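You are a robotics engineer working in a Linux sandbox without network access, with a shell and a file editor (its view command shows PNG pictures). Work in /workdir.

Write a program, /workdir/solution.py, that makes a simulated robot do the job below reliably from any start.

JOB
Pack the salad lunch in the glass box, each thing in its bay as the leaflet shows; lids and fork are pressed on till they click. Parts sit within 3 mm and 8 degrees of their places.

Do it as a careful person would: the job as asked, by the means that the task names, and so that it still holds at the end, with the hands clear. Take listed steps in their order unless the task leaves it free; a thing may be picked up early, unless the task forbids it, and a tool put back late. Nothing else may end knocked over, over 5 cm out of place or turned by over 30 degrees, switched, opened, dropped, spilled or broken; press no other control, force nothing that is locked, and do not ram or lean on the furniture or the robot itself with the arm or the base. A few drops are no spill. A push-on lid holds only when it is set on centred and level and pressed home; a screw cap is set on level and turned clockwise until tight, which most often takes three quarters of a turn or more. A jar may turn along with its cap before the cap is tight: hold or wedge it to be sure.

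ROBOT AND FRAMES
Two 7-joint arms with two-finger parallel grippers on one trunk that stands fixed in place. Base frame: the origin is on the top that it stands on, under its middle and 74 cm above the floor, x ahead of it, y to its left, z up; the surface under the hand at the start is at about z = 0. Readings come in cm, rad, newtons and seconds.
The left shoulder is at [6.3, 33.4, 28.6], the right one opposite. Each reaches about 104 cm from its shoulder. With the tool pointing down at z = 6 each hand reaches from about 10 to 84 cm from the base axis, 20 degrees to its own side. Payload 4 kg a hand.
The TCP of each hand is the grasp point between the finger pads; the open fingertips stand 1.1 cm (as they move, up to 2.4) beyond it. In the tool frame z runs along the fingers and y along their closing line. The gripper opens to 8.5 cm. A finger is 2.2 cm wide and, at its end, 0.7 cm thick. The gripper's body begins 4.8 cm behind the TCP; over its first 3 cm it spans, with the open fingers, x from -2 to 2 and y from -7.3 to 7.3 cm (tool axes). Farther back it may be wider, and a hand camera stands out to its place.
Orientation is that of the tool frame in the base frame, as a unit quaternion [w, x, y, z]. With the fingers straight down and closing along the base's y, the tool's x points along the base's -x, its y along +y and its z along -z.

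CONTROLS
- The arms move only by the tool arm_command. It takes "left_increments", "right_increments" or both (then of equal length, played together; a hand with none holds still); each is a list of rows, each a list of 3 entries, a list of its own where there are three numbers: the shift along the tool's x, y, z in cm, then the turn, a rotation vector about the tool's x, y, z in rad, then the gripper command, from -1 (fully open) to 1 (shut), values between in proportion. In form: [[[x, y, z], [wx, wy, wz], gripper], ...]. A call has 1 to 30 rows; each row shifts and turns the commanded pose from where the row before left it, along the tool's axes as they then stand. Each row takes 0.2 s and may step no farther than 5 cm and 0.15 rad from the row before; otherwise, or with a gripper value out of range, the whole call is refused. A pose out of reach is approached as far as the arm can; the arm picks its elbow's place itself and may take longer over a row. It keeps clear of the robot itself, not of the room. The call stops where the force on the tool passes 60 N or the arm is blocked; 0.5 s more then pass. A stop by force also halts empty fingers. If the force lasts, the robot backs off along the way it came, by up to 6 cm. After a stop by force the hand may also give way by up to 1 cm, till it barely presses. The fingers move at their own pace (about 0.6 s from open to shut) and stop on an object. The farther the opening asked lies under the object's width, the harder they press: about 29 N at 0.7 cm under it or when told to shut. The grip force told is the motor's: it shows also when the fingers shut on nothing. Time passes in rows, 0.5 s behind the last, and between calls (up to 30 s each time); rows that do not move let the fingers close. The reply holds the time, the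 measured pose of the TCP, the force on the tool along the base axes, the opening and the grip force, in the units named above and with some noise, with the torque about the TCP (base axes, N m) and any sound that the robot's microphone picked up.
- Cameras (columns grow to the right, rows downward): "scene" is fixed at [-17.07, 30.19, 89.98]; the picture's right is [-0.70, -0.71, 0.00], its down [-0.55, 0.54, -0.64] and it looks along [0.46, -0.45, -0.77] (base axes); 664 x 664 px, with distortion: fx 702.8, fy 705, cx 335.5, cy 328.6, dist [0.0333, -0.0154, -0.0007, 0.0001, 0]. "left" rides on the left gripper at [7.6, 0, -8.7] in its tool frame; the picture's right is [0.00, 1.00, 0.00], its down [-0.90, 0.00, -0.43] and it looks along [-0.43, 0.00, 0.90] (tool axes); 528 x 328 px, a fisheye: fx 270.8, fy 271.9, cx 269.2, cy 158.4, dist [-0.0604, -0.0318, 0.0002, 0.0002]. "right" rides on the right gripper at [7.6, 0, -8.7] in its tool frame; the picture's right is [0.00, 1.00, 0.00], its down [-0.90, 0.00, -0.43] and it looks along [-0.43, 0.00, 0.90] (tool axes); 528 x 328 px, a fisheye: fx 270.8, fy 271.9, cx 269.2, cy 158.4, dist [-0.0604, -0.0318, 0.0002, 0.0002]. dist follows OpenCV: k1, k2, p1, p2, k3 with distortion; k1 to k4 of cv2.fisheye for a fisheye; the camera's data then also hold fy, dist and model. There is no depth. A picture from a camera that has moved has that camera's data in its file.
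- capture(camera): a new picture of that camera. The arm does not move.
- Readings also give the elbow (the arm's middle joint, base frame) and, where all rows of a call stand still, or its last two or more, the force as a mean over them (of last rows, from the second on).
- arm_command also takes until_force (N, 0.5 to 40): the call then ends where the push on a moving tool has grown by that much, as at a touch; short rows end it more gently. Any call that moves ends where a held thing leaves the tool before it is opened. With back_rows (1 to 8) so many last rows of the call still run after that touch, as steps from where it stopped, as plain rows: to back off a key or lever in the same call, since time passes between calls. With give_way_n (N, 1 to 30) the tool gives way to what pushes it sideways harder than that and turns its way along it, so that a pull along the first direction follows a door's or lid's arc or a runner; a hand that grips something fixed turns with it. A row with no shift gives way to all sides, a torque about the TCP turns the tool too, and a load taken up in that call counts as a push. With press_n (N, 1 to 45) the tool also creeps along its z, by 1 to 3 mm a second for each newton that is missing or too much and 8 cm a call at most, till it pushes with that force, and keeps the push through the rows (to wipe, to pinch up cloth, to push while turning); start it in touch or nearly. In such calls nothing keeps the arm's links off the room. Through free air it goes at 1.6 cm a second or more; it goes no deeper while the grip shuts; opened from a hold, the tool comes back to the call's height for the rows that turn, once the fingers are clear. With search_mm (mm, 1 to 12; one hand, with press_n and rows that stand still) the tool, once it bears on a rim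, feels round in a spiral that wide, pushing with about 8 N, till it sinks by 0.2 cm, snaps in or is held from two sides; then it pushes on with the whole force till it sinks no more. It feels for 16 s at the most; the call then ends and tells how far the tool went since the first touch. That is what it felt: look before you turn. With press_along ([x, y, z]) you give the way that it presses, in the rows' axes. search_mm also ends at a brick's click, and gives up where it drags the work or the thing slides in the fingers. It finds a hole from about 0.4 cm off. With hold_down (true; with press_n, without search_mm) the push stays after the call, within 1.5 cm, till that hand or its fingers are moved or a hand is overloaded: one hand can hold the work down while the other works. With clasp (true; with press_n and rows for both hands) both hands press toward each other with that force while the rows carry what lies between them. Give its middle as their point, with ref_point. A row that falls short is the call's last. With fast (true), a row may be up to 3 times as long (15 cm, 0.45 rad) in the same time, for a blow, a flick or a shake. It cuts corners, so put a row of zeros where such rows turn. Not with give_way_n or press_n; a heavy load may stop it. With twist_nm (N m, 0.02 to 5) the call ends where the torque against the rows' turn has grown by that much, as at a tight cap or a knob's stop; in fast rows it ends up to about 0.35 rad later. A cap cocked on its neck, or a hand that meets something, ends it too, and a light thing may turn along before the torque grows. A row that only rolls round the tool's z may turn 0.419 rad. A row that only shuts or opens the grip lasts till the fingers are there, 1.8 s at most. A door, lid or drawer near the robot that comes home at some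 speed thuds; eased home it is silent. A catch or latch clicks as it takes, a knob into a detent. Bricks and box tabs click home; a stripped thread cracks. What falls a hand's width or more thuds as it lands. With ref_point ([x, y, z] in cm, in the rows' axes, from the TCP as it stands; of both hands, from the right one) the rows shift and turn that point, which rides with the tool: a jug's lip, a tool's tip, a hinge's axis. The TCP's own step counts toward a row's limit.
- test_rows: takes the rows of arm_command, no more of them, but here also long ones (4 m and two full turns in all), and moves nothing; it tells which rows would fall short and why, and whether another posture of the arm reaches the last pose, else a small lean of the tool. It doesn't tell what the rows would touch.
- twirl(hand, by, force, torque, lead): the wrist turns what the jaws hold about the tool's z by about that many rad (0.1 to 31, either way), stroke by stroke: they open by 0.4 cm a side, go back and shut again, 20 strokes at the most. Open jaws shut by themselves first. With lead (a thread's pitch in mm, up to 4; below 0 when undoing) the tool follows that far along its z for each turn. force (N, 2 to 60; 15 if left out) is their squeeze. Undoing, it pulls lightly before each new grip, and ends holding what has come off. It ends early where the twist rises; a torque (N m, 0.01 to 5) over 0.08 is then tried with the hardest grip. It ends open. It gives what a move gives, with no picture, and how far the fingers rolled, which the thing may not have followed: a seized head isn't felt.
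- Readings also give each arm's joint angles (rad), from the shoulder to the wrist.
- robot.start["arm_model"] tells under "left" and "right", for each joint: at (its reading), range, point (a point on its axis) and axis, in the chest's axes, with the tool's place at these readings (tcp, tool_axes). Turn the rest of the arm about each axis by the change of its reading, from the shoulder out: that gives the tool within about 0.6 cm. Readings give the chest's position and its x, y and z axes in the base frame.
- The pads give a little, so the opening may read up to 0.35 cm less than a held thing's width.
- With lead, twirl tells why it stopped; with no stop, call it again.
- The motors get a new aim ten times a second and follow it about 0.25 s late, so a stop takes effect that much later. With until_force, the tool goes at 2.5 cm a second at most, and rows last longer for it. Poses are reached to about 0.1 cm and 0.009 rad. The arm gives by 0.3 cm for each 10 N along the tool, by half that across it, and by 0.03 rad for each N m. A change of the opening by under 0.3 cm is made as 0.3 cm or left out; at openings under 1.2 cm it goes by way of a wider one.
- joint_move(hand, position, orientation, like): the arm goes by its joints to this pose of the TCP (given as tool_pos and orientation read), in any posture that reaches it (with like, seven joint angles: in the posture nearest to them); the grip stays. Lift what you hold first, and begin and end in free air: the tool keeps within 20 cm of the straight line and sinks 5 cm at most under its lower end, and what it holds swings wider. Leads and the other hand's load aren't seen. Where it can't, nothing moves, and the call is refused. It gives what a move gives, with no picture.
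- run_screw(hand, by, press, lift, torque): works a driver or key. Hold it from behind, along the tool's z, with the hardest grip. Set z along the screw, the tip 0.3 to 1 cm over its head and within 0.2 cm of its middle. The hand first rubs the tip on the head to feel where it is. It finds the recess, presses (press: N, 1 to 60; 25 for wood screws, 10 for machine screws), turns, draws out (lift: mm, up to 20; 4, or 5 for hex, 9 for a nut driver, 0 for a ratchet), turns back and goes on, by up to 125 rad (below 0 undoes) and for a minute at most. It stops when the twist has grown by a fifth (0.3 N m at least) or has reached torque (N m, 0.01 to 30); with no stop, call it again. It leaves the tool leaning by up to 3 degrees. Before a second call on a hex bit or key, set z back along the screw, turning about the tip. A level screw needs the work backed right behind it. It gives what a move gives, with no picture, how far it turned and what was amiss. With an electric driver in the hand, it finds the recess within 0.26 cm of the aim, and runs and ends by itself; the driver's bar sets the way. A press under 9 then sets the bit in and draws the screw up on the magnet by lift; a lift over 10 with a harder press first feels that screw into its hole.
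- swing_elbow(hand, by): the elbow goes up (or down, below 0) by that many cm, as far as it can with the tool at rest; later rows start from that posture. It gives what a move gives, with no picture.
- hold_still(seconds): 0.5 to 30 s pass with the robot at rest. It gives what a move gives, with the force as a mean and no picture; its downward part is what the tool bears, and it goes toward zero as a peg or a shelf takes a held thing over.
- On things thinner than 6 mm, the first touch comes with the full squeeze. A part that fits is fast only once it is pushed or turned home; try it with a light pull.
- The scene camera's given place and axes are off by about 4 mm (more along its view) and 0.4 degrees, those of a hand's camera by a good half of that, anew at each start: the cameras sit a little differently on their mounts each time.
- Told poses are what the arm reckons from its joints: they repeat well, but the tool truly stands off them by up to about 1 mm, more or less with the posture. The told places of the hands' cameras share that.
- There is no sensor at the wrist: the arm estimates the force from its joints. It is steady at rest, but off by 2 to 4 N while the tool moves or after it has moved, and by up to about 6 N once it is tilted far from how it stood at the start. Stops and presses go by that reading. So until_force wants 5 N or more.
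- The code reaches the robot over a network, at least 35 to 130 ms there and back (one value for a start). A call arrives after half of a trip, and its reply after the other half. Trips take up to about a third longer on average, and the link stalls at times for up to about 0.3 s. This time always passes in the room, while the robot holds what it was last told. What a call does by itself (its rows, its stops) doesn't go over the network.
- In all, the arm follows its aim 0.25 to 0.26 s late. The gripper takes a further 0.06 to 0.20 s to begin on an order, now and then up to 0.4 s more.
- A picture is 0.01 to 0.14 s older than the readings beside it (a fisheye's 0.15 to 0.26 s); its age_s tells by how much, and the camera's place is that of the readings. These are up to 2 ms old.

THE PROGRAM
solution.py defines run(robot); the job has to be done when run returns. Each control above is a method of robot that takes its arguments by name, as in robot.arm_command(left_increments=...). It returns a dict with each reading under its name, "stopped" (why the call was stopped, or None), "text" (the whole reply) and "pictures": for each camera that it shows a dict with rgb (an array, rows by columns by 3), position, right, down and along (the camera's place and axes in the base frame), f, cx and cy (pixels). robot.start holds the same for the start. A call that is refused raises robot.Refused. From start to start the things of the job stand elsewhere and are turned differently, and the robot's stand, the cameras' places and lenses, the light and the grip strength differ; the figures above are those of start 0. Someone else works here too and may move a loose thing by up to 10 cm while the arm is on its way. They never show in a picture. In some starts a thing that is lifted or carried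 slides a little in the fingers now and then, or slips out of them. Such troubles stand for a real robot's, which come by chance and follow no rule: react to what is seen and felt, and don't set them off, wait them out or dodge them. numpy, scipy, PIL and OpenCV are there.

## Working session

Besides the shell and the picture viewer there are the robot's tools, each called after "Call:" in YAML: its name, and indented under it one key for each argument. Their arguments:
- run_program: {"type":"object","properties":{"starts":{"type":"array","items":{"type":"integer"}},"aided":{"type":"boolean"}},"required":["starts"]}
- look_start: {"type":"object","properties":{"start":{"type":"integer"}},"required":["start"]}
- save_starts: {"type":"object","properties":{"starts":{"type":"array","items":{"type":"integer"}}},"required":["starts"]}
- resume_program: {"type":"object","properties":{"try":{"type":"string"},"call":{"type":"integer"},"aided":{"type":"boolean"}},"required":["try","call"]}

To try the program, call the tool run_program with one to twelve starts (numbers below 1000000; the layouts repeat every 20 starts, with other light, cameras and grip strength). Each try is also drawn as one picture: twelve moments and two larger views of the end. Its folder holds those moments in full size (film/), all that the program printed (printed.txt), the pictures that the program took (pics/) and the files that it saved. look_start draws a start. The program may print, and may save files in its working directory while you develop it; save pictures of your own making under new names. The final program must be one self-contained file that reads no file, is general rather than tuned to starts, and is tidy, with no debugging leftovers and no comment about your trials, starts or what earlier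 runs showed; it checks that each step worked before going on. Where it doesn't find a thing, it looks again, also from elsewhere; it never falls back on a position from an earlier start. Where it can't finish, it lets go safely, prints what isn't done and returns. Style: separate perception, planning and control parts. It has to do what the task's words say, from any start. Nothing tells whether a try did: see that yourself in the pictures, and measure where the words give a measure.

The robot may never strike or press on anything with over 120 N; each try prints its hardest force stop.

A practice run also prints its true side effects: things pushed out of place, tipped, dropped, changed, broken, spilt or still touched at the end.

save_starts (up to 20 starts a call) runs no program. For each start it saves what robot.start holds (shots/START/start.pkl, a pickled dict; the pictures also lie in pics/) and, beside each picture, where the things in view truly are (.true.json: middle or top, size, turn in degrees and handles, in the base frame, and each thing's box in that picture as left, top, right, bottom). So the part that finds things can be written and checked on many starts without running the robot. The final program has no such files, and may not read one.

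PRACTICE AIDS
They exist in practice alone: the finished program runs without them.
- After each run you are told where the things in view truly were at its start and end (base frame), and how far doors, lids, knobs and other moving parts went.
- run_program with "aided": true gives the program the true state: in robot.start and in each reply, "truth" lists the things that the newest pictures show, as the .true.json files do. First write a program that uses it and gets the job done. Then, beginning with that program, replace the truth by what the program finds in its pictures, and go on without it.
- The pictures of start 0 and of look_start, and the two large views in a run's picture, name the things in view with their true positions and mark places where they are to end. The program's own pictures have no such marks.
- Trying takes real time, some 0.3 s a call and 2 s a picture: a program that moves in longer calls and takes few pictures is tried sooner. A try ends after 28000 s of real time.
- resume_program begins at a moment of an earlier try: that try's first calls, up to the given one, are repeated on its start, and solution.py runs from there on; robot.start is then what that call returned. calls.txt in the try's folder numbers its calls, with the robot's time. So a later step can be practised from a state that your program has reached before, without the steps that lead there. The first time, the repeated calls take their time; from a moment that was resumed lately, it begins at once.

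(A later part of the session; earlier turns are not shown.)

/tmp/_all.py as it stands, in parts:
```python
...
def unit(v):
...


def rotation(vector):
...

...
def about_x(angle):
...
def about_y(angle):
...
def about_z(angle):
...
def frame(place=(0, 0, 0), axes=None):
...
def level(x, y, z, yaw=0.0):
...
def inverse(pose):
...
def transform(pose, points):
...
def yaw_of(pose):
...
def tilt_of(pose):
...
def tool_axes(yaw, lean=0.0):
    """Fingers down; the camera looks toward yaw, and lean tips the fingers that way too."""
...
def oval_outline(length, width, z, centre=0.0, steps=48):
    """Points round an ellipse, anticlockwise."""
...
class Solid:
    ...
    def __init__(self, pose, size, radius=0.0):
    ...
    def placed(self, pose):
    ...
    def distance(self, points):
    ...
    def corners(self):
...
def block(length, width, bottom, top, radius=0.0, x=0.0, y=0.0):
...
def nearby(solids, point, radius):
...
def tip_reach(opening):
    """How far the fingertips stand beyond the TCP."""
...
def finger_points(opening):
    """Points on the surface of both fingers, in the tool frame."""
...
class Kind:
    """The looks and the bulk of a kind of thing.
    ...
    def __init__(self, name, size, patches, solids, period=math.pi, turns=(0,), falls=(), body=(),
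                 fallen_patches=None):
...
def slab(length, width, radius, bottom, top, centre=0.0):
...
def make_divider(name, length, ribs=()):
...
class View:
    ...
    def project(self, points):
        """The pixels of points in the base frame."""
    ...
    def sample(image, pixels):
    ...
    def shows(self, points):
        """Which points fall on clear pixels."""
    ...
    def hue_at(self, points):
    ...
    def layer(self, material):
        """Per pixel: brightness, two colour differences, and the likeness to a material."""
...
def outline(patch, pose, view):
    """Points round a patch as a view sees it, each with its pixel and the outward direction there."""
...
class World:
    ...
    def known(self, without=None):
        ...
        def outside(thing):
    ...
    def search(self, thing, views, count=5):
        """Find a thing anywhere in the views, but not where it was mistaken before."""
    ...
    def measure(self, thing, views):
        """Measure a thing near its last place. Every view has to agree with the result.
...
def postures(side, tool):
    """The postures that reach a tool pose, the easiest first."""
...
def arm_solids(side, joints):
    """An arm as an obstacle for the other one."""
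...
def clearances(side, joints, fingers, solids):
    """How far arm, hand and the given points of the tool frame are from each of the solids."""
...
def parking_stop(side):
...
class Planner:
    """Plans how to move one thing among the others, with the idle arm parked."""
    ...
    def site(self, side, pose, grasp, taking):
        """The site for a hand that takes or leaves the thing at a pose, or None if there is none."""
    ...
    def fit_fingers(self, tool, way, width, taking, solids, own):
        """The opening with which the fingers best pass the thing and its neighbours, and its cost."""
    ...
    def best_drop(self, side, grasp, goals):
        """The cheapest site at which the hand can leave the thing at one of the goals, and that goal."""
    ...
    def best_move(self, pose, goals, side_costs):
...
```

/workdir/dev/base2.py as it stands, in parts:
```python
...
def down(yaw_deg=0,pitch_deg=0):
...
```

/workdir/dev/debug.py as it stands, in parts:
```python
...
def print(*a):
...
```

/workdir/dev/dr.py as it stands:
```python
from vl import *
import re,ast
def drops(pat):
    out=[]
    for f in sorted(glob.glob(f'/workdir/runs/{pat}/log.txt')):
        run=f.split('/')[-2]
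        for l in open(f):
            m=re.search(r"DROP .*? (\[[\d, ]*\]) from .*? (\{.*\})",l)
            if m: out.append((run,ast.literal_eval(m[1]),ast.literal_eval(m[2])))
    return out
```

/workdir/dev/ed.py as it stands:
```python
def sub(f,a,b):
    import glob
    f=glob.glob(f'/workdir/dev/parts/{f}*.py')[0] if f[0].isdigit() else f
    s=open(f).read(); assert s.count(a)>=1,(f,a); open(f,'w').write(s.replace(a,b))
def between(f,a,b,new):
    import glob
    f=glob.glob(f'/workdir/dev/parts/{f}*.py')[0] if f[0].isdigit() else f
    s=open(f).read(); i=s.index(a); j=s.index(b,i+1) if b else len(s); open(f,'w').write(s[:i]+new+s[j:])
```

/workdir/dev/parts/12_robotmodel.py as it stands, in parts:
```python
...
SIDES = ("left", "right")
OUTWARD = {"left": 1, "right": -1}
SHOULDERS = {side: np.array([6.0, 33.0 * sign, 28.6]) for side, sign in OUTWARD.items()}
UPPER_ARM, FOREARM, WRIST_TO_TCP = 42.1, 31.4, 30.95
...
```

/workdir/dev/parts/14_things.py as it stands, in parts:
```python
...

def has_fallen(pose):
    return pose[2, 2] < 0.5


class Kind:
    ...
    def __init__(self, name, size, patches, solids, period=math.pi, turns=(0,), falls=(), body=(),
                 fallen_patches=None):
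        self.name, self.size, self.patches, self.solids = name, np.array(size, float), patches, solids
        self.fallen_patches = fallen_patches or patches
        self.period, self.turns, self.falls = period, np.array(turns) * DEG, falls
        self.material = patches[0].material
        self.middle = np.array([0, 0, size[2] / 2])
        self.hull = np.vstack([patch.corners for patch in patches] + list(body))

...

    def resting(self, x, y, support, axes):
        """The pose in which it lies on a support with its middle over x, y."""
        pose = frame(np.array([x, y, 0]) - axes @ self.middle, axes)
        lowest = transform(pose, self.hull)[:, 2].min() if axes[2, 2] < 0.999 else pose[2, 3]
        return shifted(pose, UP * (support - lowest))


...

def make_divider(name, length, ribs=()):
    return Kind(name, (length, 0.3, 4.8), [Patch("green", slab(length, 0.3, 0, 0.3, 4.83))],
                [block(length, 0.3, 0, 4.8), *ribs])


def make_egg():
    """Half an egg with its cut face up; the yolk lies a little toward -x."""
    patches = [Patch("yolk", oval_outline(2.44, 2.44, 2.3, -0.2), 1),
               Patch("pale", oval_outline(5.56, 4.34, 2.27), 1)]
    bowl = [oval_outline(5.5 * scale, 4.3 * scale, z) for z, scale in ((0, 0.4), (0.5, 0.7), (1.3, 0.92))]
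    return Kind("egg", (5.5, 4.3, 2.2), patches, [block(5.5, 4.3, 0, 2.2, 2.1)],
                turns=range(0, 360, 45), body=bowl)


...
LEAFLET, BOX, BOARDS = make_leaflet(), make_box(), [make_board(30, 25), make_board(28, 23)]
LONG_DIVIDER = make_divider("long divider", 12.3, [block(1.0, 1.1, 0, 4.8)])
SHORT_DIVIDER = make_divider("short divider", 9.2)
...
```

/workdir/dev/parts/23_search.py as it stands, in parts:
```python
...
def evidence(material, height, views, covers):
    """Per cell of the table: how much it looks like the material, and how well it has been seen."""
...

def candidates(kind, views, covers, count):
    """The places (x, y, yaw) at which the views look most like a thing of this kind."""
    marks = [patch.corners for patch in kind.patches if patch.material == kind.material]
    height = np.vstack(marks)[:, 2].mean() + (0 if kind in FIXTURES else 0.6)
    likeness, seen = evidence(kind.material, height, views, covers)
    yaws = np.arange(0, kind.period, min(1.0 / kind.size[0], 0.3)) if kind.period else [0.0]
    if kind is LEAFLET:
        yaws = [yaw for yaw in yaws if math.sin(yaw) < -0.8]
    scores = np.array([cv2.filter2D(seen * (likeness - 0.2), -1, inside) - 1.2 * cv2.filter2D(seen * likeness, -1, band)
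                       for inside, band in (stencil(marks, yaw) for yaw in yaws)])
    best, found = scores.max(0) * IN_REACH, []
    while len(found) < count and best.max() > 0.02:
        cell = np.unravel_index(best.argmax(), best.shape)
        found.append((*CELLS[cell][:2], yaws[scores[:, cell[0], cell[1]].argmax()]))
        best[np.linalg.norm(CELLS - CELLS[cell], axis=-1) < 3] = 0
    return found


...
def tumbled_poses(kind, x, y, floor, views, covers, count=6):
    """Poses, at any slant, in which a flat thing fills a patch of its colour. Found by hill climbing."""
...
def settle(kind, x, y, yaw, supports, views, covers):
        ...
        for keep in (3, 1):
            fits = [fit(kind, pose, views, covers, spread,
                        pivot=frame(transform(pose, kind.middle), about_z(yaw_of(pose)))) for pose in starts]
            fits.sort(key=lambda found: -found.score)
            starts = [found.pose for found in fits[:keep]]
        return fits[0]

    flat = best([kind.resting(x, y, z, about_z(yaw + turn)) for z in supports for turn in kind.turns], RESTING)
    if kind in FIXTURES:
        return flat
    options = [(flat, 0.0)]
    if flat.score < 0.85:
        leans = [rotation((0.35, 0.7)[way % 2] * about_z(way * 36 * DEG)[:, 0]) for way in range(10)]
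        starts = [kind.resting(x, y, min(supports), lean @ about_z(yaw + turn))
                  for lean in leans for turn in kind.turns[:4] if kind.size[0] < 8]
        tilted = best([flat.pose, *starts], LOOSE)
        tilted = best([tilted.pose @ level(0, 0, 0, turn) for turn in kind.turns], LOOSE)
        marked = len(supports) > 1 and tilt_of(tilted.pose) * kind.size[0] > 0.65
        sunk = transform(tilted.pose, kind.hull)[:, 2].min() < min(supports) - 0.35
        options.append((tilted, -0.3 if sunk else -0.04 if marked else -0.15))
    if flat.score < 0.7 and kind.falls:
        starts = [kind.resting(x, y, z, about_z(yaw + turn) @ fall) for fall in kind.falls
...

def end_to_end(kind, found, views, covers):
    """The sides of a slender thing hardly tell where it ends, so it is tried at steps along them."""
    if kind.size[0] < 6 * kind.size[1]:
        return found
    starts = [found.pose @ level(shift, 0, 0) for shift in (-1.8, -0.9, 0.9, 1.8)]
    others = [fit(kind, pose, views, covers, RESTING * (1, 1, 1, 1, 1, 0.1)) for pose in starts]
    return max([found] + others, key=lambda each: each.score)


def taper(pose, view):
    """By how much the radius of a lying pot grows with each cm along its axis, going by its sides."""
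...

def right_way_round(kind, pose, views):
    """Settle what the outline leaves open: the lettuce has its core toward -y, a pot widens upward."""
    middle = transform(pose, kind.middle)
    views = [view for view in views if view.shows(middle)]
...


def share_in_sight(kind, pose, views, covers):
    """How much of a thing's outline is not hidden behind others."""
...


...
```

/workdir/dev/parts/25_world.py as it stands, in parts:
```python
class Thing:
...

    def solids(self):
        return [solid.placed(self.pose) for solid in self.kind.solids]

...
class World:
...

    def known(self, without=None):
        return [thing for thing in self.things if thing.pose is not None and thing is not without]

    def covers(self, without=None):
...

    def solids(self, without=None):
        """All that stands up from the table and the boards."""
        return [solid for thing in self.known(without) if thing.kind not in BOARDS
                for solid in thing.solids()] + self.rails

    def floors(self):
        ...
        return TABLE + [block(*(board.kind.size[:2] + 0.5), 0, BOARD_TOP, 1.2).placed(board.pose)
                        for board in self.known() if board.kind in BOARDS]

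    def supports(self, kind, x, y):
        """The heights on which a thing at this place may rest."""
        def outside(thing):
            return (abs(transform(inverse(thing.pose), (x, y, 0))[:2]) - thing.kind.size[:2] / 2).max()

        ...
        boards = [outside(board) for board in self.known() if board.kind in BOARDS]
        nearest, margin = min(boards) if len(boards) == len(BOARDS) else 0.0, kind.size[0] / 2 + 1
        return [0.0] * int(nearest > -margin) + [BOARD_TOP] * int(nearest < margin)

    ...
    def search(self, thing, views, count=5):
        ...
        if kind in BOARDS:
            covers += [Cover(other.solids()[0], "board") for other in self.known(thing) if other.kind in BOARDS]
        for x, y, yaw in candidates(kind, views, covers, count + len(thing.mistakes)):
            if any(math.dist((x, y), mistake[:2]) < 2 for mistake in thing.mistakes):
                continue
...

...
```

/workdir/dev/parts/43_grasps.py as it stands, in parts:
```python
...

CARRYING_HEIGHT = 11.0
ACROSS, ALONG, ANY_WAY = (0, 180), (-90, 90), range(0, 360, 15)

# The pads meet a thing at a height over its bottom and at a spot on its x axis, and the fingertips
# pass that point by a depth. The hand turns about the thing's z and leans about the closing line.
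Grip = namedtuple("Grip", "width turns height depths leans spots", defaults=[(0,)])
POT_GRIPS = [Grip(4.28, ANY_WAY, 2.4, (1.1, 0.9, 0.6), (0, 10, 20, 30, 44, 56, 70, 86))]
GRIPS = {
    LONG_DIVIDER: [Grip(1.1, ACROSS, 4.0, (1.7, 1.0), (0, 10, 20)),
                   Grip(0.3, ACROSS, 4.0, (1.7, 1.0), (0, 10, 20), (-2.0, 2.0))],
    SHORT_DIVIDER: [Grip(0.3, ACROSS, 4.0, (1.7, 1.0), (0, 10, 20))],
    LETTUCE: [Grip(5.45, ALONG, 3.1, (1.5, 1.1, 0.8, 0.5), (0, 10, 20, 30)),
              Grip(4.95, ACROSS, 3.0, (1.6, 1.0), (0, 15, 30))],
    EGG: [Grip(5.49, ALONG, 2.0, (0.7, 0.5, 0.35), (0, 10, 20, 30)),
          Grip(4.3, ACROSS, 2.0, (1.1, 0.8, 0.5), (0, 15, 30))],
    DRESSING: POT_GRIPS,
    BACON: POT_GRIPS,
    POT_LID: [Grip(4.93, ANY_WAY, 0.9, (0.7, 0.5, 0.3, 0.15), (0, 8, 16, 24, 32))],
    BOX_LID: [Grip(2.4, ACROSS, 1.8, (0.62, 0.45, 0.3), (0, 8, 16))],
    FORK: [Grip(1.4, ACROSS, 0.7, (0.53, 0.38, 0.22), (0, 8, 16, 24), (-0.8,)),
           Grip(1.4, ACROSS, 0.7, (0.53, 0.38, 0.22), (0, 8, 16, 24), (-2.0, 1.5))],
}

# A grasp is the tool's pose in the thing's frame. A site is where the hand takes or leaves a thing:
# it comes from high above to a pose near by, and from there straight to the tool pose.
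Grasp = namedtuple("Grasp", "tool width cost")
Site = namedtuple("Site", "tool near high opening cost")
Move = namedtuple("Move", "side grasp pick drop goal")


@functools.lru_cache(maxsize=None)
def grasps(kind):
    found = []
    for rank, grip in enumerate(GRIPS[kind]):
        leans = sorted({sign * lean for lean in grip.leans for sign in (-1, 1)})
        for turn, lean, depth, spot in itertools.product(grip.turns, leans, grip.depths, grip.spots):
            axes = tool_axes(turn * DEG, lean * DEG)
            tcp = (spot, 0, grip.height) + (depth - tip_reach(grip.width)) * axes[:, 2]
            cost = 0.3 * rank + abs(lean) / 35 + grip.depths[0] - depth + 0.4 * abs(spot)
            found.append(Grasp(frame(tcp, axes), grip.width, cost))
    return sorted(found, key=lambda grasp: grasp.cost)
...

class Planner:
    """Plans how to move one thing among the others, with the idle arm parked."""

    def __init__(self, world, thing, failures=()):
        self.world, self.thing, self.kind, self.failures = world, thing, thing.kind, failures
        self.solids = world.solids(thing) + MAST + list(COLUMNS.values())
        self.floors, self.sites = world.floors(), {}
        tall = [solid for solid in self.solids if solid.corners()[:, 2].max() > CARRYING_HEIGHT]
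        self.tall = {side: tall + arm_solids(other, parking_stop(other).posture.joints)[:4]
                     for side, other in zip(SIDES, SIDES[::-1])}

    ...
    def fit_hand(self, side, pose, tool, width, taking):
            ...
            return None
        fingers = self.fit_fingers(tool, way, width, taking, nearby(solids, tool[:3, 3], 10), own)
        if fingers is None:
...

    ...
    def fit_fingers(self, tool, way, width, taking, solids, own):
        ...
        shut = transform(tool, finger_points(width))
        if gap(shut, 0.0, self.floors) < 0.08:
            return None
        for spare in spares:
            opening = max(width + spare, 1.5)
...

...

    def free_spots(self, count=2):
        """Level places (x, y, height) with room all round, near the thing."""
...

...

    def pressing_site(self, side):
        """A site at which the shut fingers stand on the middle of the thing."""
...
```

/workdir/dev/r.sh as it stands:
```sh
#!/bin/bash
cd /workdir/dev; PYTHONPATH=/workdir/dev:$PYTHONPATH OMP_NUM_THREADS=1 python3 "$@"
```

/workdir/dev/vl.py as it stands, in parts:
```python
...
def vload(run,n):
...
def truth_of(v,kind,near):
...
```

View /tmp/m.png

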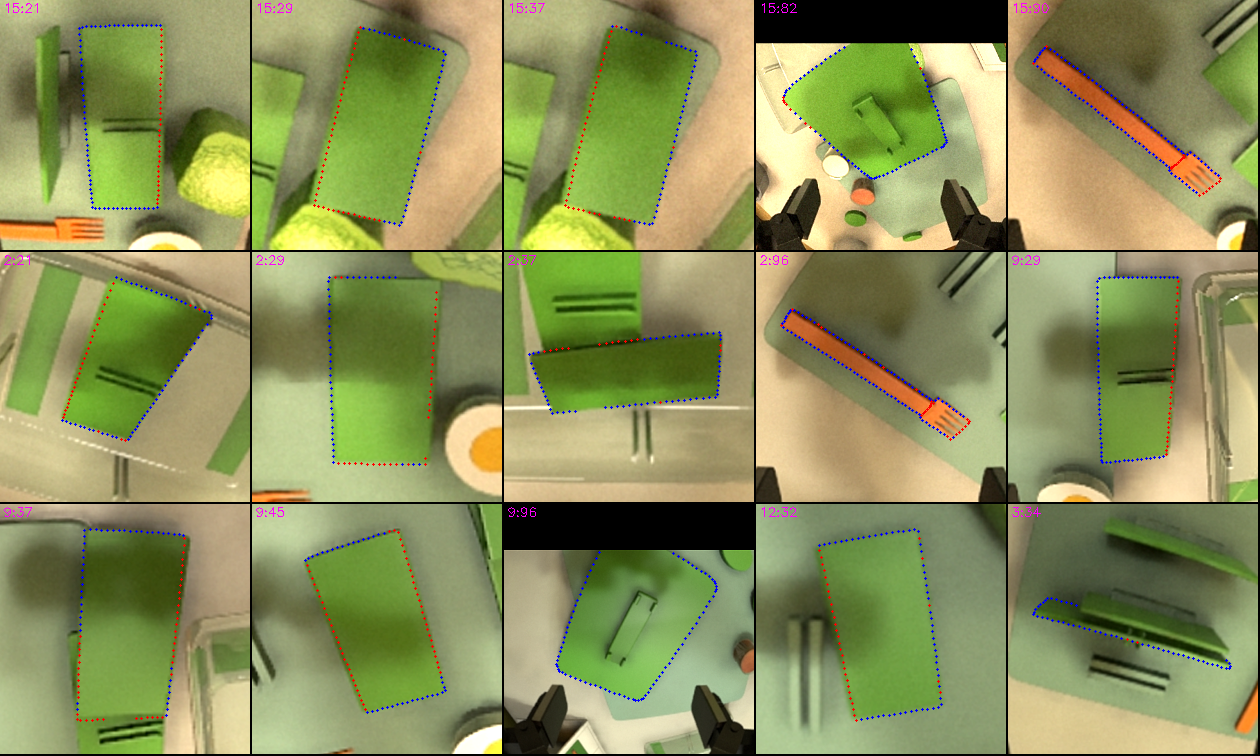

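```bash
cd /workdir/dev; cat > /tmp/e.py <<'E'
from ed import *
# ---------------- things
sub('14','''def has_fallen(pose):''','''ON_FACE, ON_END = [about_x(90 * DEG), about_x(-90 * DEG)], [about_y(90 * DEG), about_y(-90 * DEG)]
UPRIGHT, UPSIDE_DOWN = [np.eye(3)], [about_x(math.pi)]


def has_fallen(pose):''')
sub('14','''    def resting(self''','''    def turned(self, pose, axes):
        """The pose turned about the thing's middle, in its own axes."""
        return pose @ frame(self.middle, axes) @ frame(-self.middle)

    def resting(self''')
between('14','def make_divider','def make_egg','''def make_divider(name, length, ribs=()):
    """Standing, a divider has its lower edge hidden."""
    return Kind(name, (length, 0.3, 4.8), [Patch("green", slab(length, 0.3, 0, 0.3, 4.83))],
                [block(length, 0.3, 0, 4.8), *ribs], falls=ON_FACE[:1], body=[rib.corners() for rib in ribs],
                fallen_patches=[Patch("green", slab(length, 0.3, 0, 0, 4.8))])


''')
sub('14','self.hull = np.vstack([patch.corners for patch in patches] + list(body))','self.hull = np.vstack([patch.corners for patch in (*patches, *self.fallen_patches)] + list(body))')
sub('14','[block(1.0, 1.1, 0, 4.8)]','[block(1.0, 1.1, 1.3, 4.8)]')
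# ---------------- grasps
between('43','CARRYING_HEIGHT = 11.0','class Planner','''CARRYING_HEIGHT = 11.0
ACROSS, ALONG, ANY_WAY = (0, 180), (-90, 90), range(0, 360, 15)

# For a thing in one of the stances, the pads meet it at a height over its middle and at a spot on
# its x axis, and the fingertips pass that point by a depth. The hand turns about the upright, leans
# about its closing line, and rolls out of square where it has to.
Grip = namedtuple("Grip", "cost width turns height depths leans spots stances rolls",
                  defaults=[(0,), UPRIGHT, (0,)])
POT_GRIPS = [Grip(0, 4.28, ANY_WAY, 0.7, (1.1, 0.9, 0.6), (0, 10, 20, 30, 44, 56, 70, 86)),
             Grip(0.3, 4.2, ANY_WAY, 0.0, (0.9, 0.3), (0, 20), stances=UPSIDE_DOWN)]
EDGE_GRIP = Grip(0.3, 4.8, ACROSS, 0.0, (0.45, 0.15), (0, 15, 30), (0, -1.4, 1.4, -2.8, 2.8, -4.0, 4.0),
                 ON_FACE, (0, 12, 24, 36))
GRIPS = {
    LONG_DIVIDER: [Grip(0, 1.1, ACROSS, 1.6, (1.7, 1.0), (0, 10, 20)),
                   Grip(0.3, 0.3, ACROSS, 1.6, (1.7, 1.0), (0, 10, 20), (-2.0, 2.0, -4.0, 4.0, -5.2, 5.2, -5.9, 5.9),
                        UPRIGHT + UPSIDE_DOWN),
                   EDGE_GRIP._replace(spots=EDGE_GRIP.spots + (-5.5, 5.5))],
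    SHORT_DIVIDER: [Grip(0, 0.3, ACROSS, 1.6, (1.7, 1.0), (0, 10, 20), (0, -1.4, 1.4, -2.8, 2.8, -4.2, 4.2)), EDGE_GRIP],
    LETTUCE: [Grip(0, 5.45, ALONG, 1.2, (1.5, 1.1, 0.8, 0.5), (0, 10, 20, 30)),
              Grip(0.3, 4.95, ACROSS, 1.1, (1.6, 1.0), (0, 15, 30)),
              Grip(0.3, 5.45, ALONG, 1.2, (1.5, 0.8), (0, 20, 45), stances=ON_FACE + UPSIDE_DOWN),
              Grip(0.3, 4.95, ACROSS, 1.2, (1.5, 0.8), (0, 20, 45), stances=ON_END + UPSIDE_DOWN),
              Grip(0.6, 3.8, ACROSS, 1.2, (1.5, 0.8), (0, 20), stances=ON_FACE),
              Grip(0.6, 3.8, ALONG, 1.2, (1.5, 0.8), (0, 20), stances=ON_END)],
    EGG: [Grip(0, 5.49, ALONG, 0.9, (0.7, 0.5, 0.35), (0, 10, 20, 30)),
          Grip(0.3, 4.3, ACROSS, 0.9, (1.1, 0.8, 0.5), (0, 15, 30)),
          Grip(0.3, 4.3, ACROSS, -0.9, (0.5, 0.2), (0, 15), stances=UPSIDE_DOWN),
          Grip(0.6, 5.49, ALONG, -0.9, (0.5, 0.2), (0, 15), stances=UPSIDE_DOWN)],
    DRESSING: POT_GRIPS,
    BACON: POT_GRIPS,
    POT_LID: [Grip(0, 4.93, ANY_WAY, 0.35, (0.7, 0.5, 0.3, 0.15), (0, 8, 16, 24, 32)),
              Grip(0.3, 4.93, ANY_WAY, 0.35, (0.7, 0.4), (0, 16), stances=UPSIDE_DOWN)],
    BOX_LID: [Grip(0, 2.4, ACROSS, 0.45, (0.62, 0.45, 0.3), (0, 8, 16))],
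    FORK: [Grip(0, 1.4, ACROSS, 0.25, (0.53, 0.38, 0.22), (0, 8, 16, 24), (-0.8,)),
           Grip(0.3, 1.4, ACROSS, 0.25, (0.53, 0.38, 0.22), (0, 8, 16, 24), (-2.0, 1.5, -4.5))],
}

# A grasp is the tool's pose in the thing's frame. A site is where the hand takes or leaves a thing:
# it comes from high above to a pose near by, and from there straight to the tool pose. In a move
# with a meeting, the other hand takes the thing over in the air and sets it down.
Grasp = namedtuple("Grasp", "tool width cost square", defaults=[0.0, True])
Site = namedtuple("Site", "tool near high opening cost")
Meeting = namedtuple("Meeting", "giver taker grasp")
Move = namedtuple("Move", "side grasp pick drop goal meeting", defaults=[None])
STAND_OFF, TAKING_SPARE = 7.0, 2.0


def both_ways(angles):
    return sorted({sign * angle * DEG for angle in angles for sign in (-1, 1)})


@functools.lru_cache(maxsize=None)
def grasps(kind):
    found = []
    for grip in GRIPS[kind]:
        for stance, turn, lean, roll, depth, spot in itertools.product(
                grip.stances, grip.turns, both_ways(grip.leans), both_ways(grip.rolls), grip.depths, grip.spots):
            axes = stance.T @ about_z(turn * DEG) @ about_x(roll) @ tool_axes(0, lean)
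            width, slant = grip.width * math.cos(roll), abs(math.sin(roll))
            point = kind.middle + (spot, 0, 0) + grip.height * stance[2]
            tcp = point + (depth + slant * grip.width / 2 - tip_reach(width)) * axes[:, 2]
            cost = grip.cost + abs(lean) / (35 * DEG) + grip.depths[0] - depth + 0.4 * abs(spot) + 3 * slant
            found.append(Grasp(frame(tcp, axes), width, cost, roll == 0))
    return sorted(found, key=lambda grasp: grasp.cost)


def alike_poses(kind, pose):
    """The poses in which a thing is the same as in this one."""
    turns = ANY_WAY if not kind.period else (0,) if kind in (LETTUCE, EGG, FORK) else (0, 180)
    return [pose @ level(0, 0, 0, turn * DEG) for turn in turns]


@functools.lru_cache(maxsize=None)
def swept_hand(width):
    """Balls (x, y, z, radius) that cover a hand as it comes up to a thing and shuts on it."""
    fingers = np.vstack([finger_points(width)[::2], finger_points(width + TAKING_SPARE)[::2]])
    balls = np.vstack([np.c_[fingers, np.zeros(len(fingers))], HAND_BALLS])
    return np.vstack([balls, balls[::3] - (0, 0, 3, 0)])


def hands_apart(first, second):
    """Whether two hands can hold a thing at the same time."""
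    a, b = swept_hand(first.width), swept_hand(second.width)
    distances = cdist(transform(first.tool, a[:, :3]), transform(second.tool, b[:, :3]))
    return (distances - a[:, 3:] * 1.2 - b[:, 3] * 1.2).min() > 0.5


''')
sub('43','''    def __init__(self, world, thing, failures=()):
        self.world, self.thing, self.kind, self.failures = world, thing, thing.kind, failures
        self.solids = world.solids(thing) + MAST + list(COLUMNS.values())''','''    def __init__(self, world, thing, failures=(), without=None):
        self.world, self.thing, self.kind, self.failures = world, thing, thing.kind, failures
        self.solids = world.solids(thing, without) + MAST + list(COLUMNS.values())''')
sub('43','''        if gap(shut, 0.0, self.floors) < 0.08:
            return None''','''        if gap(shut, 0.0, self.floors) < (-0.03 if self.kind in DIVIDERS or tool[2, 2] * flipped > 0 else 0.08):
            return None''') if 0 else None
sub('43','fingers = self.fit_fingers(tool, way, width, taking, nearby(solids, tool[:3, 3], 10), own)','''if gap(transform(tool, finger_points(width)), 0.0, self.floors) < (-0.05 if has_fallen(pose) else 0.08):
            return None
        fingers = self.fit_fingers(tool, way, width, taking, nearby(solids, tool[:3, 3], 10), own)''')
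sub('43','''        if gap(shut, 0.0, self.floors) < 0.08:
            return None
''','')
between('43','    def free_spots','    def pressing_site','''    def meeting(self, side, first, second):
        """Stops at which the hand of this side holds the thing out, and the other is about to take it."""
        other, (a, b) = OTHER_SIDE[side], (first.tool[:3, 2], second.tool[:3, 2])
        apart = unit(a - b)
        together = unit(a + b) if np.linalg.norm(a + b) > 0.1 else unit(np.cross(first.tool[:3, 1], apart))
        own = np.c_[together, apart, np.cross(together, apart)]
        solids, best, least = CLUTTER + nearby(self.solids, np.array([34, 0, 30]), 45), None, math.inf
        for x, y, z, angle in itertools.product((30, 36, 24), (0, -10, 10), (19, 25, 31), range(0, 360, 30)):
            toward, across = about_y(angle * DEG) @ -UP, np.array([0, -OUTWARD[side], 0])
            pose = frame((x, y, z), np.c_[toward, across, np.cross(toward, across)] @ own.T) @ frame(-self.kind.middle)
            cost = 0.05 * z + 0.02 * abs(y)
            tools = pose @ first.tool, pose @ second.tool, pose @ second.tool @ frame(-STAND_OFF * UP)
            ways = [postures(*each) for each in zip((side, other, other), tools)] if cost < least else [[]]
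            if not all(ways) or abs(ways[1][0].joints - ways[2][0].joints).max() > 0.8:
                continue
            giver, taker, waiting = (each[0] for each in ways)
            cost += giver.strain + taker.strain + waiting.strain
            if cost < least and min(clearances(arm, posture.joints, finger_points(4), solids).min() for arm, posture
                                    in ((side, giver), (other, taker), (other, waiting))) > SWING_MARGIN + 0.5:
                best, least = Meeting(Stop(tools[0], giver), Stop(tools[2], waiting), second), cost
        return best

    def best_handover(self, pose, goals):
        """A move in which one hand picks the thing up and the other one sets it down."""
        pairs, square = [], [grasp for grasp in grasps(self.kind) if grasp.square]
        for side in SIDES:
            picks = ((grasp, site) for grasp in square if (site := self.site(side, pose, grasp, True)))
            drops = ((grasp, *drop) for grasp in square if (drop := self.best_drop(OTHER_SIDE[side], grasp, goals))[0])
            picks = list(itertools.islice(picks, 48))
            for (second, drop, goal), (first, pick) in itertools.product(itertools.islice(drops, 48 * bool(picks)), picks):
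                cost = first.cost + pick.cost + 1.5 * second.cost + drop.cost
                pairs.append((cost, second, Move(side, first, pick, drop, goal)))
        fitting = (pair for pair in sorted(pairs, key=lambda pair: pair[0]) if hands_apart(pair[2].grasp, pair[1]))
        for _, second, move in itertools.islice(fitting, 12):
            if meeting := self.meeting(move.side, move.grasp, second):
                return move._replace(meeting=meeting)
        return None

    def resting_poses(self, axes, count=2):
        """Poses, like these axes but for a turn, at a few level spots near by with room all round."""
        grid = np.stack(np.meshgrid(np.arange(0, 60.0), np.arange(-64, 65.0), 1.5, indexing="ij"), -1)[:, :, 0]
        room = np.min([solid.distance(grid + UP * rise) for solid in self.solids for rise in (-1, 1, 5)], 0)
        edges = [block(*board.kind.size[:2], -9, 19).placed(board.pose) for board in self.world.boards()]
        rim = np.min([abs(edge.distance(grid)) for edge in edges], 0, initial=9)
        merit = np.where((room > 1.5) & (rim > 1.0), np.minimum(room, 7) + np.minimum(rim, 2), -math.inf)
        spots = np.array([(x, y) for x in range(14, 46, 2) for y in range(-46, 48, 2)])
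        turns = [about_z(turn * DEG) @ axes for turn in range(0, 360, 30)]
        body = np.array(list(itertools.product(np.linspace(-0.5, 0.5, 9), repeat=3))) * self.kind.size
        footprints = [np.unique(np.rint(body @ turn[:2].T).astype(int), axis=0) + spots[:, None] for turn in turns]
        merits = np.array([merit[cells[..., 0], cells[..., 1] + 64].min(1) for cells in footprints])
        ranks = np.median(np.maximum(merits, 0), 0) + merits.max(0) - 0.1 * cdist(spots, [self.thing.middle[:2]])[:, 0]
        poses = []
        while count and ranks.max() > -math.inf:
            index, count = ranks.argmax(), count - 1
            (x, y), ranks = spots[index], np.where(cdist(spots, spots[index][None])[:, 0] < 10, -math.inf, ranks)
            poses += [self.kind.resting(x, y, self.world.floor_at(x, y), turn)
                      for turn, each in zip(turns, merits[:, index]) if each > 0]
        return poses

    def next_move(self, goals, side_costs):
        """A move to one of the goals, or else to a free spot at which the thing is easier to grip."""
        pose = self.thing.pose
        move = self.best_move(pose, goals, side_costs)
        if move:
            return move
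        as_it_lies = self.resting_poses(pose[:3, :3])
        if self.kind in DIVIDERS:
            return self.best_handover(pose, goals) or self.best_move(pose, as_it_lies, side_costs)
        upright = self.resting_poses(np.eye(3))
        move = self.best_move(pose, upright, side_costs)
        if move or not has_fallen(pose):
            return move
        promising = [each for each in as_it_lies[::2] if self.best_move(each, upright, side_costs)]
        return (self.best_move(pose, promising, side_costs) or self.best_handover(pose, upright)
                or self.best_move(pose, as_it_lies, side_costs))

''')
sub('43','''        self.tall = {side: tall + arm_solids(other, parking_stop(other).posture.joints)[:4]
                     for side, other in zip(SIDES, SIDES[::-1])}''','''        self.tall = {side: tall + arm_solids(other, parking_stop(other).posture.joints)[:4]
                     for side, other in OTHER_SIDE.items()}''')
sub('12','OUTWARD = {"left": 1, "right": -1}','OUTWARD = {"left": 1, "right": -1}\nOTHER_SIDE = {"left": "right", "right": "left"}')
# ---------------- world
sub('25','''    def known(self, without=None):
        return [thing for thing in self.things if thing.pose is not None and thing is not without]
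''','''    def known(self, *without):
        return [thing for thing in self.things if thing.pose is not None and thing not in without]

    def boards(self):
        return [thing for thing in self.known() if thing.kind in BOARDS]
''')
sub('25','''    def solids(self, without=None):
        """All that stands up from the table and the boards."""
        return [solid for thing in self.known(without) if''','''    def solids(self, *without):
        """All that stands up from the table and the boards."""
        return [solid for thing in self.known(*without) if''')
sub('25','''                        for board in self.known() if board.kind in BOARDS]
''','''                        for board in self.boards()]

    def floor_at(self, x, y):
        return BOARD_TOP if any(board.outside(x, y) < 0 for board in self.boards()) else 0.0
''')
between('25','        def outside(thing):','        nearest, margin','''        if kind in FIXTURES:
            return [0.0]
        if self.box.pose is not None and self.box.outside(x, y) < 0:
            return HEIGHTS_IN_BOX[kind]
        boards = [board.outside(x, y) for board in self.boards()]
''')
sub('25','''    def solids(self):
        return [solid.placed''','''    def outside(self, x, y):
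        """How far a point of the table lies outside of the thing's outline."""
        return (abs(transform(inverse(self.pose), (x, y, 0))[:2]) - self.kind.size[:2] / 2).max()

    def solids(self):
        return [solid.placed''')
sub('25','for other in self.known(thing) if other.kind in BOARDS]','for other in self.boards() if other is not thing]')
# ---------------- search
between('23','''    options = [(flat, 0.0)]''','def end_to_end','''    options, floor, large = [(flat, 0.0)], min(supports), kind.size[0] > 8
    if flat.score < 0.85:
        if large:
            starts = tumbled_poses(kind, x, y, floor, views, covers) if flat.score < 0.65 else []
        else:
            leans = [rotation((0.35, 0.7)[way % 2] * about_z(way * 36 * DEG)[:, 0]) for way in range(10)]
            starts = [kind.resting(x, y, floor, lean @ about_z(yaw + turn)) for lean in leans for turn in kind.turns[:4]]
        tilted = best([flat.pose, *starts], LOOSE)
        tilted = best([tilted.pose @ level(0, 0, 0, turn) for turn in kind.turns], LOOSE)
        marked = len(supports) > 1 and tilt_of(tilted.pose) * kind.size[0] > 0.65
        options.append((tilted, -0.04 if marked or has_fallen(tilted.pose) else -0.15))
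        if large:
            (x, y, _), yaw = transform(tilted.pose, kind.middle), yaw_of(tilted.pose)
    if flat.score < 0.7 and kind.falls:
        starts = [kind.resting(x, y, z, about_z(yaw + turn * DEG) @ fall) for fall in kind.falls
                  for z in supports for turn in range(0, 1 if large else 360, 30)]
        fallen = best(starts, FALLEN)
        options.append((fallen, 0.0 if large else -0.05))
        if not large and fallen.score > POOR_FIT:
            options.append((best([fallen.pose], LOOSE), -0.2))

    def merit(option):
        sunk = transform(option[0].pose, kind.hull)[:, 2].min() < floor - 0.35
        return option[0].score + (-0.3 if sunk else option[1])

    return max(options, key=merit)[0]


''')
between('23','def right_way_round','def share_in_sight','''def mottle(view, points):
    """How much the brightness varies along rows of points, as a share of itself."""
    brightness = view.sample(view.layer("glass"), view.project(points))[..., 0]
    return float(np.median(brightness.std(1) / brightness.mean(1)))


def rib_at_bottom(pose, views):
    """The long divider's rib starts at its top edge and stops short of the other one."""
    votes = []
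    for view in views:
        facing = unit(view.eye - transform(pose, LONG_DIVIDER.middle)) @ pose[:3, 1]
        top, bottom = (mottle(view, transform(pose, [[(x, math.copysign(0.3, facing), z) for x in np.linspace(-1, 1, 25)]
                                                     for z in heights])) for heights in ((3.9, 4.1, 4.3), (0.5, 0.7, 0.9)))
        votes.append(facing ** 2 * (bottom - top))
    return sum(votes) > 0


def hollow_on_top(pose, views):
    """The top of a pot lid is plain; its underside shows a rim."""
    spokes = np.stack([oval_outline(width, width, 1.1, steps=24) for width in np.linspace(2.6, 4.3, 12)], 1)
    return np.mean([mottle(view, transform(pose, spokes)) for view in views]) > 0.06


def right_way_round(kind, pose, views):
    """Settle what the outline leaves open about how a thing lies."""
    views = [view for view in views if view.shows(transform(pose, kind.middle))]
    flipped = kind.turned(pose, about_x(math.pi))
    if kind is LETTUCE:
        rim, core = (transform(pose, oval_outline(2.6, 0.8, 3.8, steps=12) + (0, y, 0)) for y in (1.2, -1.0))
        if sum(view.hue_at(rim) - view.hue_at(core) for view in views) < 0:
            return pose @ level(0, 0, 0, math.pi)
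    if kind in POTS and has_fallen(pose) and sum(np.clip(taper(pose, view), -0.06, 0.06) for view in views) < 0:
        middle = transform(pose, kind.middle)
        return fit(kind, frame(middle) @ level(0, 0, 0, math.pi) @ frame(-middle) @ pose, views, [], FALLEN).pose
    if kind is SHORT_DIVIDER and pose[2, 2] < 0:
        return flipped
    if kind is LONG_DIVIDER and tilt_of(pose) > 8 * DEG and rib_at_bottom(pose, views):
        return flipped
    if kind is POT_LID and hollow_on_top(pose, views):
        return flipped
    return pose


''')
between('23','''    marks = [patch.corners for patch in kind.patches if''','''    best, found = scores''','''    marks = [patch.corners for patch in kind.patches if patch.material == kind.material]
    height = np.vstack(marks)[:, 2].mean() + (0 if kind in FIXTURES else 0.6)
    if lying:
        marks, height = [(kind.hull - kind.middle) @ kind.falls[0].T], 1.5
    likeness, seen = evidence(kind.material, height, views, covers)
    yaws = np.arange(0, kind.period, min(1.0 / kind.size[0], 0.3)) if kind.period else [0.0]
    if kind is LEAFLET:
        yaws = [yaw for yaw in yaws if math.sin(yaw) < -0.8]
    scores = np.array([cv2.filter2D(seen * (likeness - 0.2), -1, inside) - 1.2 * cv2.filter2D(seen * likeness, -1, band)
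                       for inside, band in (stencil(marks, yaw) for yaw in yaws)])
''')
sub('23','def candidates(kind, views, covers, count):','def candidates(kind, views, covers, count, lying=False):')
sub('25','''        for x, y, yaw in candidates(kind, views, covers, count + len(thing.mistakes)):
''','''        places = candidates(kind, views, covers, count + len(thing.mistakes))
        if kind in DIVIDERS and thing.handled:
            places = candidates(kind, views, covers, 3, lying=True) + places
        for x, y, yaw in places:
''')
E
./r.sh /tmp/e.py; cat > t21.py <<'E'
from dr import *
L=drops(sys.argv[1] if len(sys.argv)>1 else '021*')+[('020_start12',[32,33,34,35],None),('020_start3',[34,35,36,37],None)]
for run,ns,t in L:
    vs=[vload(run,n) for n in ns]; W=vs[0].W
    if t is None:
        kind=SHORT_DIVIDER if '12' in run else LONG_DIVIDER; t=truth_of(vs[0],kind,np.array([36,33,1.]))
        th=min((x for x in W.known() if x.kind is kind),key=lambda x:math.dist(x.middle,t['centre'])); th.pose=None
    kind=KIND[t['name']]; th=[x for x in W.things if x.kind is kind and x.pose is None][0]; th.handled=True; c=np.array(t['centre']); t0=time.time()
    if t['tilt']<5 and kind is not POT_LID: continue
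    ok=W.search(th,vs[:3]); s=f"search {ok and (th.middle-c).round(1)} {time.time()-t0:.1f}s"; th.handled=False
    if ok:
        ok=W.measure(th,vs); s+=f" measure {ok} {(th.middle-c).round(2)} t{tilt_of(th.pose)/DEG:.0f}/{t['tilt']}"
        if kind is POT_LID:
            p=th.pose if th.pose[2,2]>0 else kind.turned(th.pose,about_x(math.pi)); sp=np.stack([oval_outline(w,w,1.1,steps=24) for w in np.linspace(2.6,4.3,12)],1); s+=str([round(mottle(v,transform(p,sp)),3) for v in vs])
        else:
            place=next(p for p in LEAFLET_STEPS if p.kind is kind); t0=time.time()
            m=Planner(W,th).next_move(alike_poses(kind,W.one(place.holder).pose@place.pose),{'left':0,'right':0})
            s+=f" plan {time.time()-t0:.1f}s "+(f"{m.side} w{m.grasp.width:.1f} c{m.grasp.cost:.1f}+{m.pick.cost:.1f} goal {m.goal[:3,3].round()} "+(f"meet {m.meeting.giver.tool[:3,3].round()} {m.meeting.giver.tool[:3,2].round(1)} c{m.meeting.grasp.cost:.1f}" if m.meeting else '') if m else 'None')
    print(run[9:],ns[0],kind.name,s,flush=True)
E
./r.sh t21.py
```

```text
15 21 long divider search [-0.1 -0.   0. ] 1.0s measure True [-0.06 -0.01  0.03] t90/90 plan 3.7s right w4.8 c2.5+1.7 goal [29. 11.  1.] meet [35. -1. 20.] [ 0.   0.7 -0.7] c0.0
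15 29 short divider search [-3.9  6.6 -1.4] 3.6s measure True [-3.89  6.64 -1.48] t90/90 plan 3.2s left w4.8 c1.4+0.2 goal [30. 16.  1.] meet [33.  2. 20.] [ 0.  -0.7 -0.7] c0.3
15 37 short divider search [-3.7 12.8 -1. ] 3.2s measure True [-3.73 12.85 -1.05] t85/90 plan 3.0s left w4.8 c1.4+0.2 goal [30. 16.  1.] meet [33.  2. 20.] [-0.  -0.7 -0.7] c0.3
15 74 pot lid search [-0.  -0.1  0.2] 0.3s measure True [-0.02 -0.06  0.21] t19/19[0.019, 0.043, 0.011, 0.012]
15 82 box lid search [-0.  -0.2  0.1] 0.7s measure True [-0.04 -0.19  0.07] t21/21 plan 0.0s left w2.4 c0.0+0.0 goal [29. 11.  6.] 
2 21 long divider search [0.1 0.1 0.1] 1.0s measure True [0.09 0.08 0.1 ] t89/90 plan 6.3s right w4.8 c1.4+0.0 goal [29. 10.  1.] meet [27. -2. 20.] [ 0.   0.7 -0.7] c0.3
2 29 short divider search [ 0.1 -0.   0. ] 0.9s measure True [ 0.08 -0.01  0.01] t90/90 plan 3.2s left w4.8 c1.7+0.4 goal [29. 15.  1.] meet [27.  1. 20.] [-0.  -0.7 -0.7] c0.6
2 37 short divider search [0.1 0.  0. ] 0.9s measure True [0.08 0.04 0.05] t63/116 plan 3.4s None
2 77 pot lid search [ 0.1  0.  -0.1] 0.3s measure True [ 0.06 -0.   -0.05] t0/0[0.015, 0.017, 0.004, 0.018]
2 85 pot lid search [-0.  -0.  -0.1] 0.3s measure True [-0.   -0.03 -0.05] t180/180[0.086, 0.16, 0.138, 0.184]
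9 29 long divider search [-0. -0.  0.] 1.0s measure True [-0.02 -0.03  0.02] t104/103 plan 4.0s None
9 37 short divider search [ 0.  -0.1  0.1] 0.8s measure True [ 0.04 -0.05  0.11] t77/78 plan 3.8s left w4.8 c2.2+0.2 goal [34. -8.  1.] meet [32.  1. 20.] [-0.  -0.7 -0.7] c0.0
9 45 short divider search [ 0.1 -0.1  0. ] 0.9s measure True [ 0.06 -0.09  0.01] t90/90 plan 4.0s right w4.8 c1.7+0.0 goal [34. -8.  1.] meet [27. -2. 20.] [-0.   0.7 -0.7] c0.3
9 88 pot lid search [ 0.1  0.  -0.1] 0.3s measure True [ 0.08  0.03 -0.05] t0/0[0.011, 0.006, 0.007, 0.006]
12 32 short divider search [-0.  0.  0.] 0.8s measure True [-0.04  0.01  0.06] t90/90 plan 3.8s left w4.8 c0.6+0.2 goal [38. 37.  1.] 
3 34 long divider search [-0.1  0.  -0. ] 1.0s measure True [-0.09  0.05 -0.05] t10/10 plan 1.4s left w0.3 c3.2+0.1 goal [28.  5.  1.] meet [30.  6. 22.] [ 0.  -0.3 -1. ] c0.3
```

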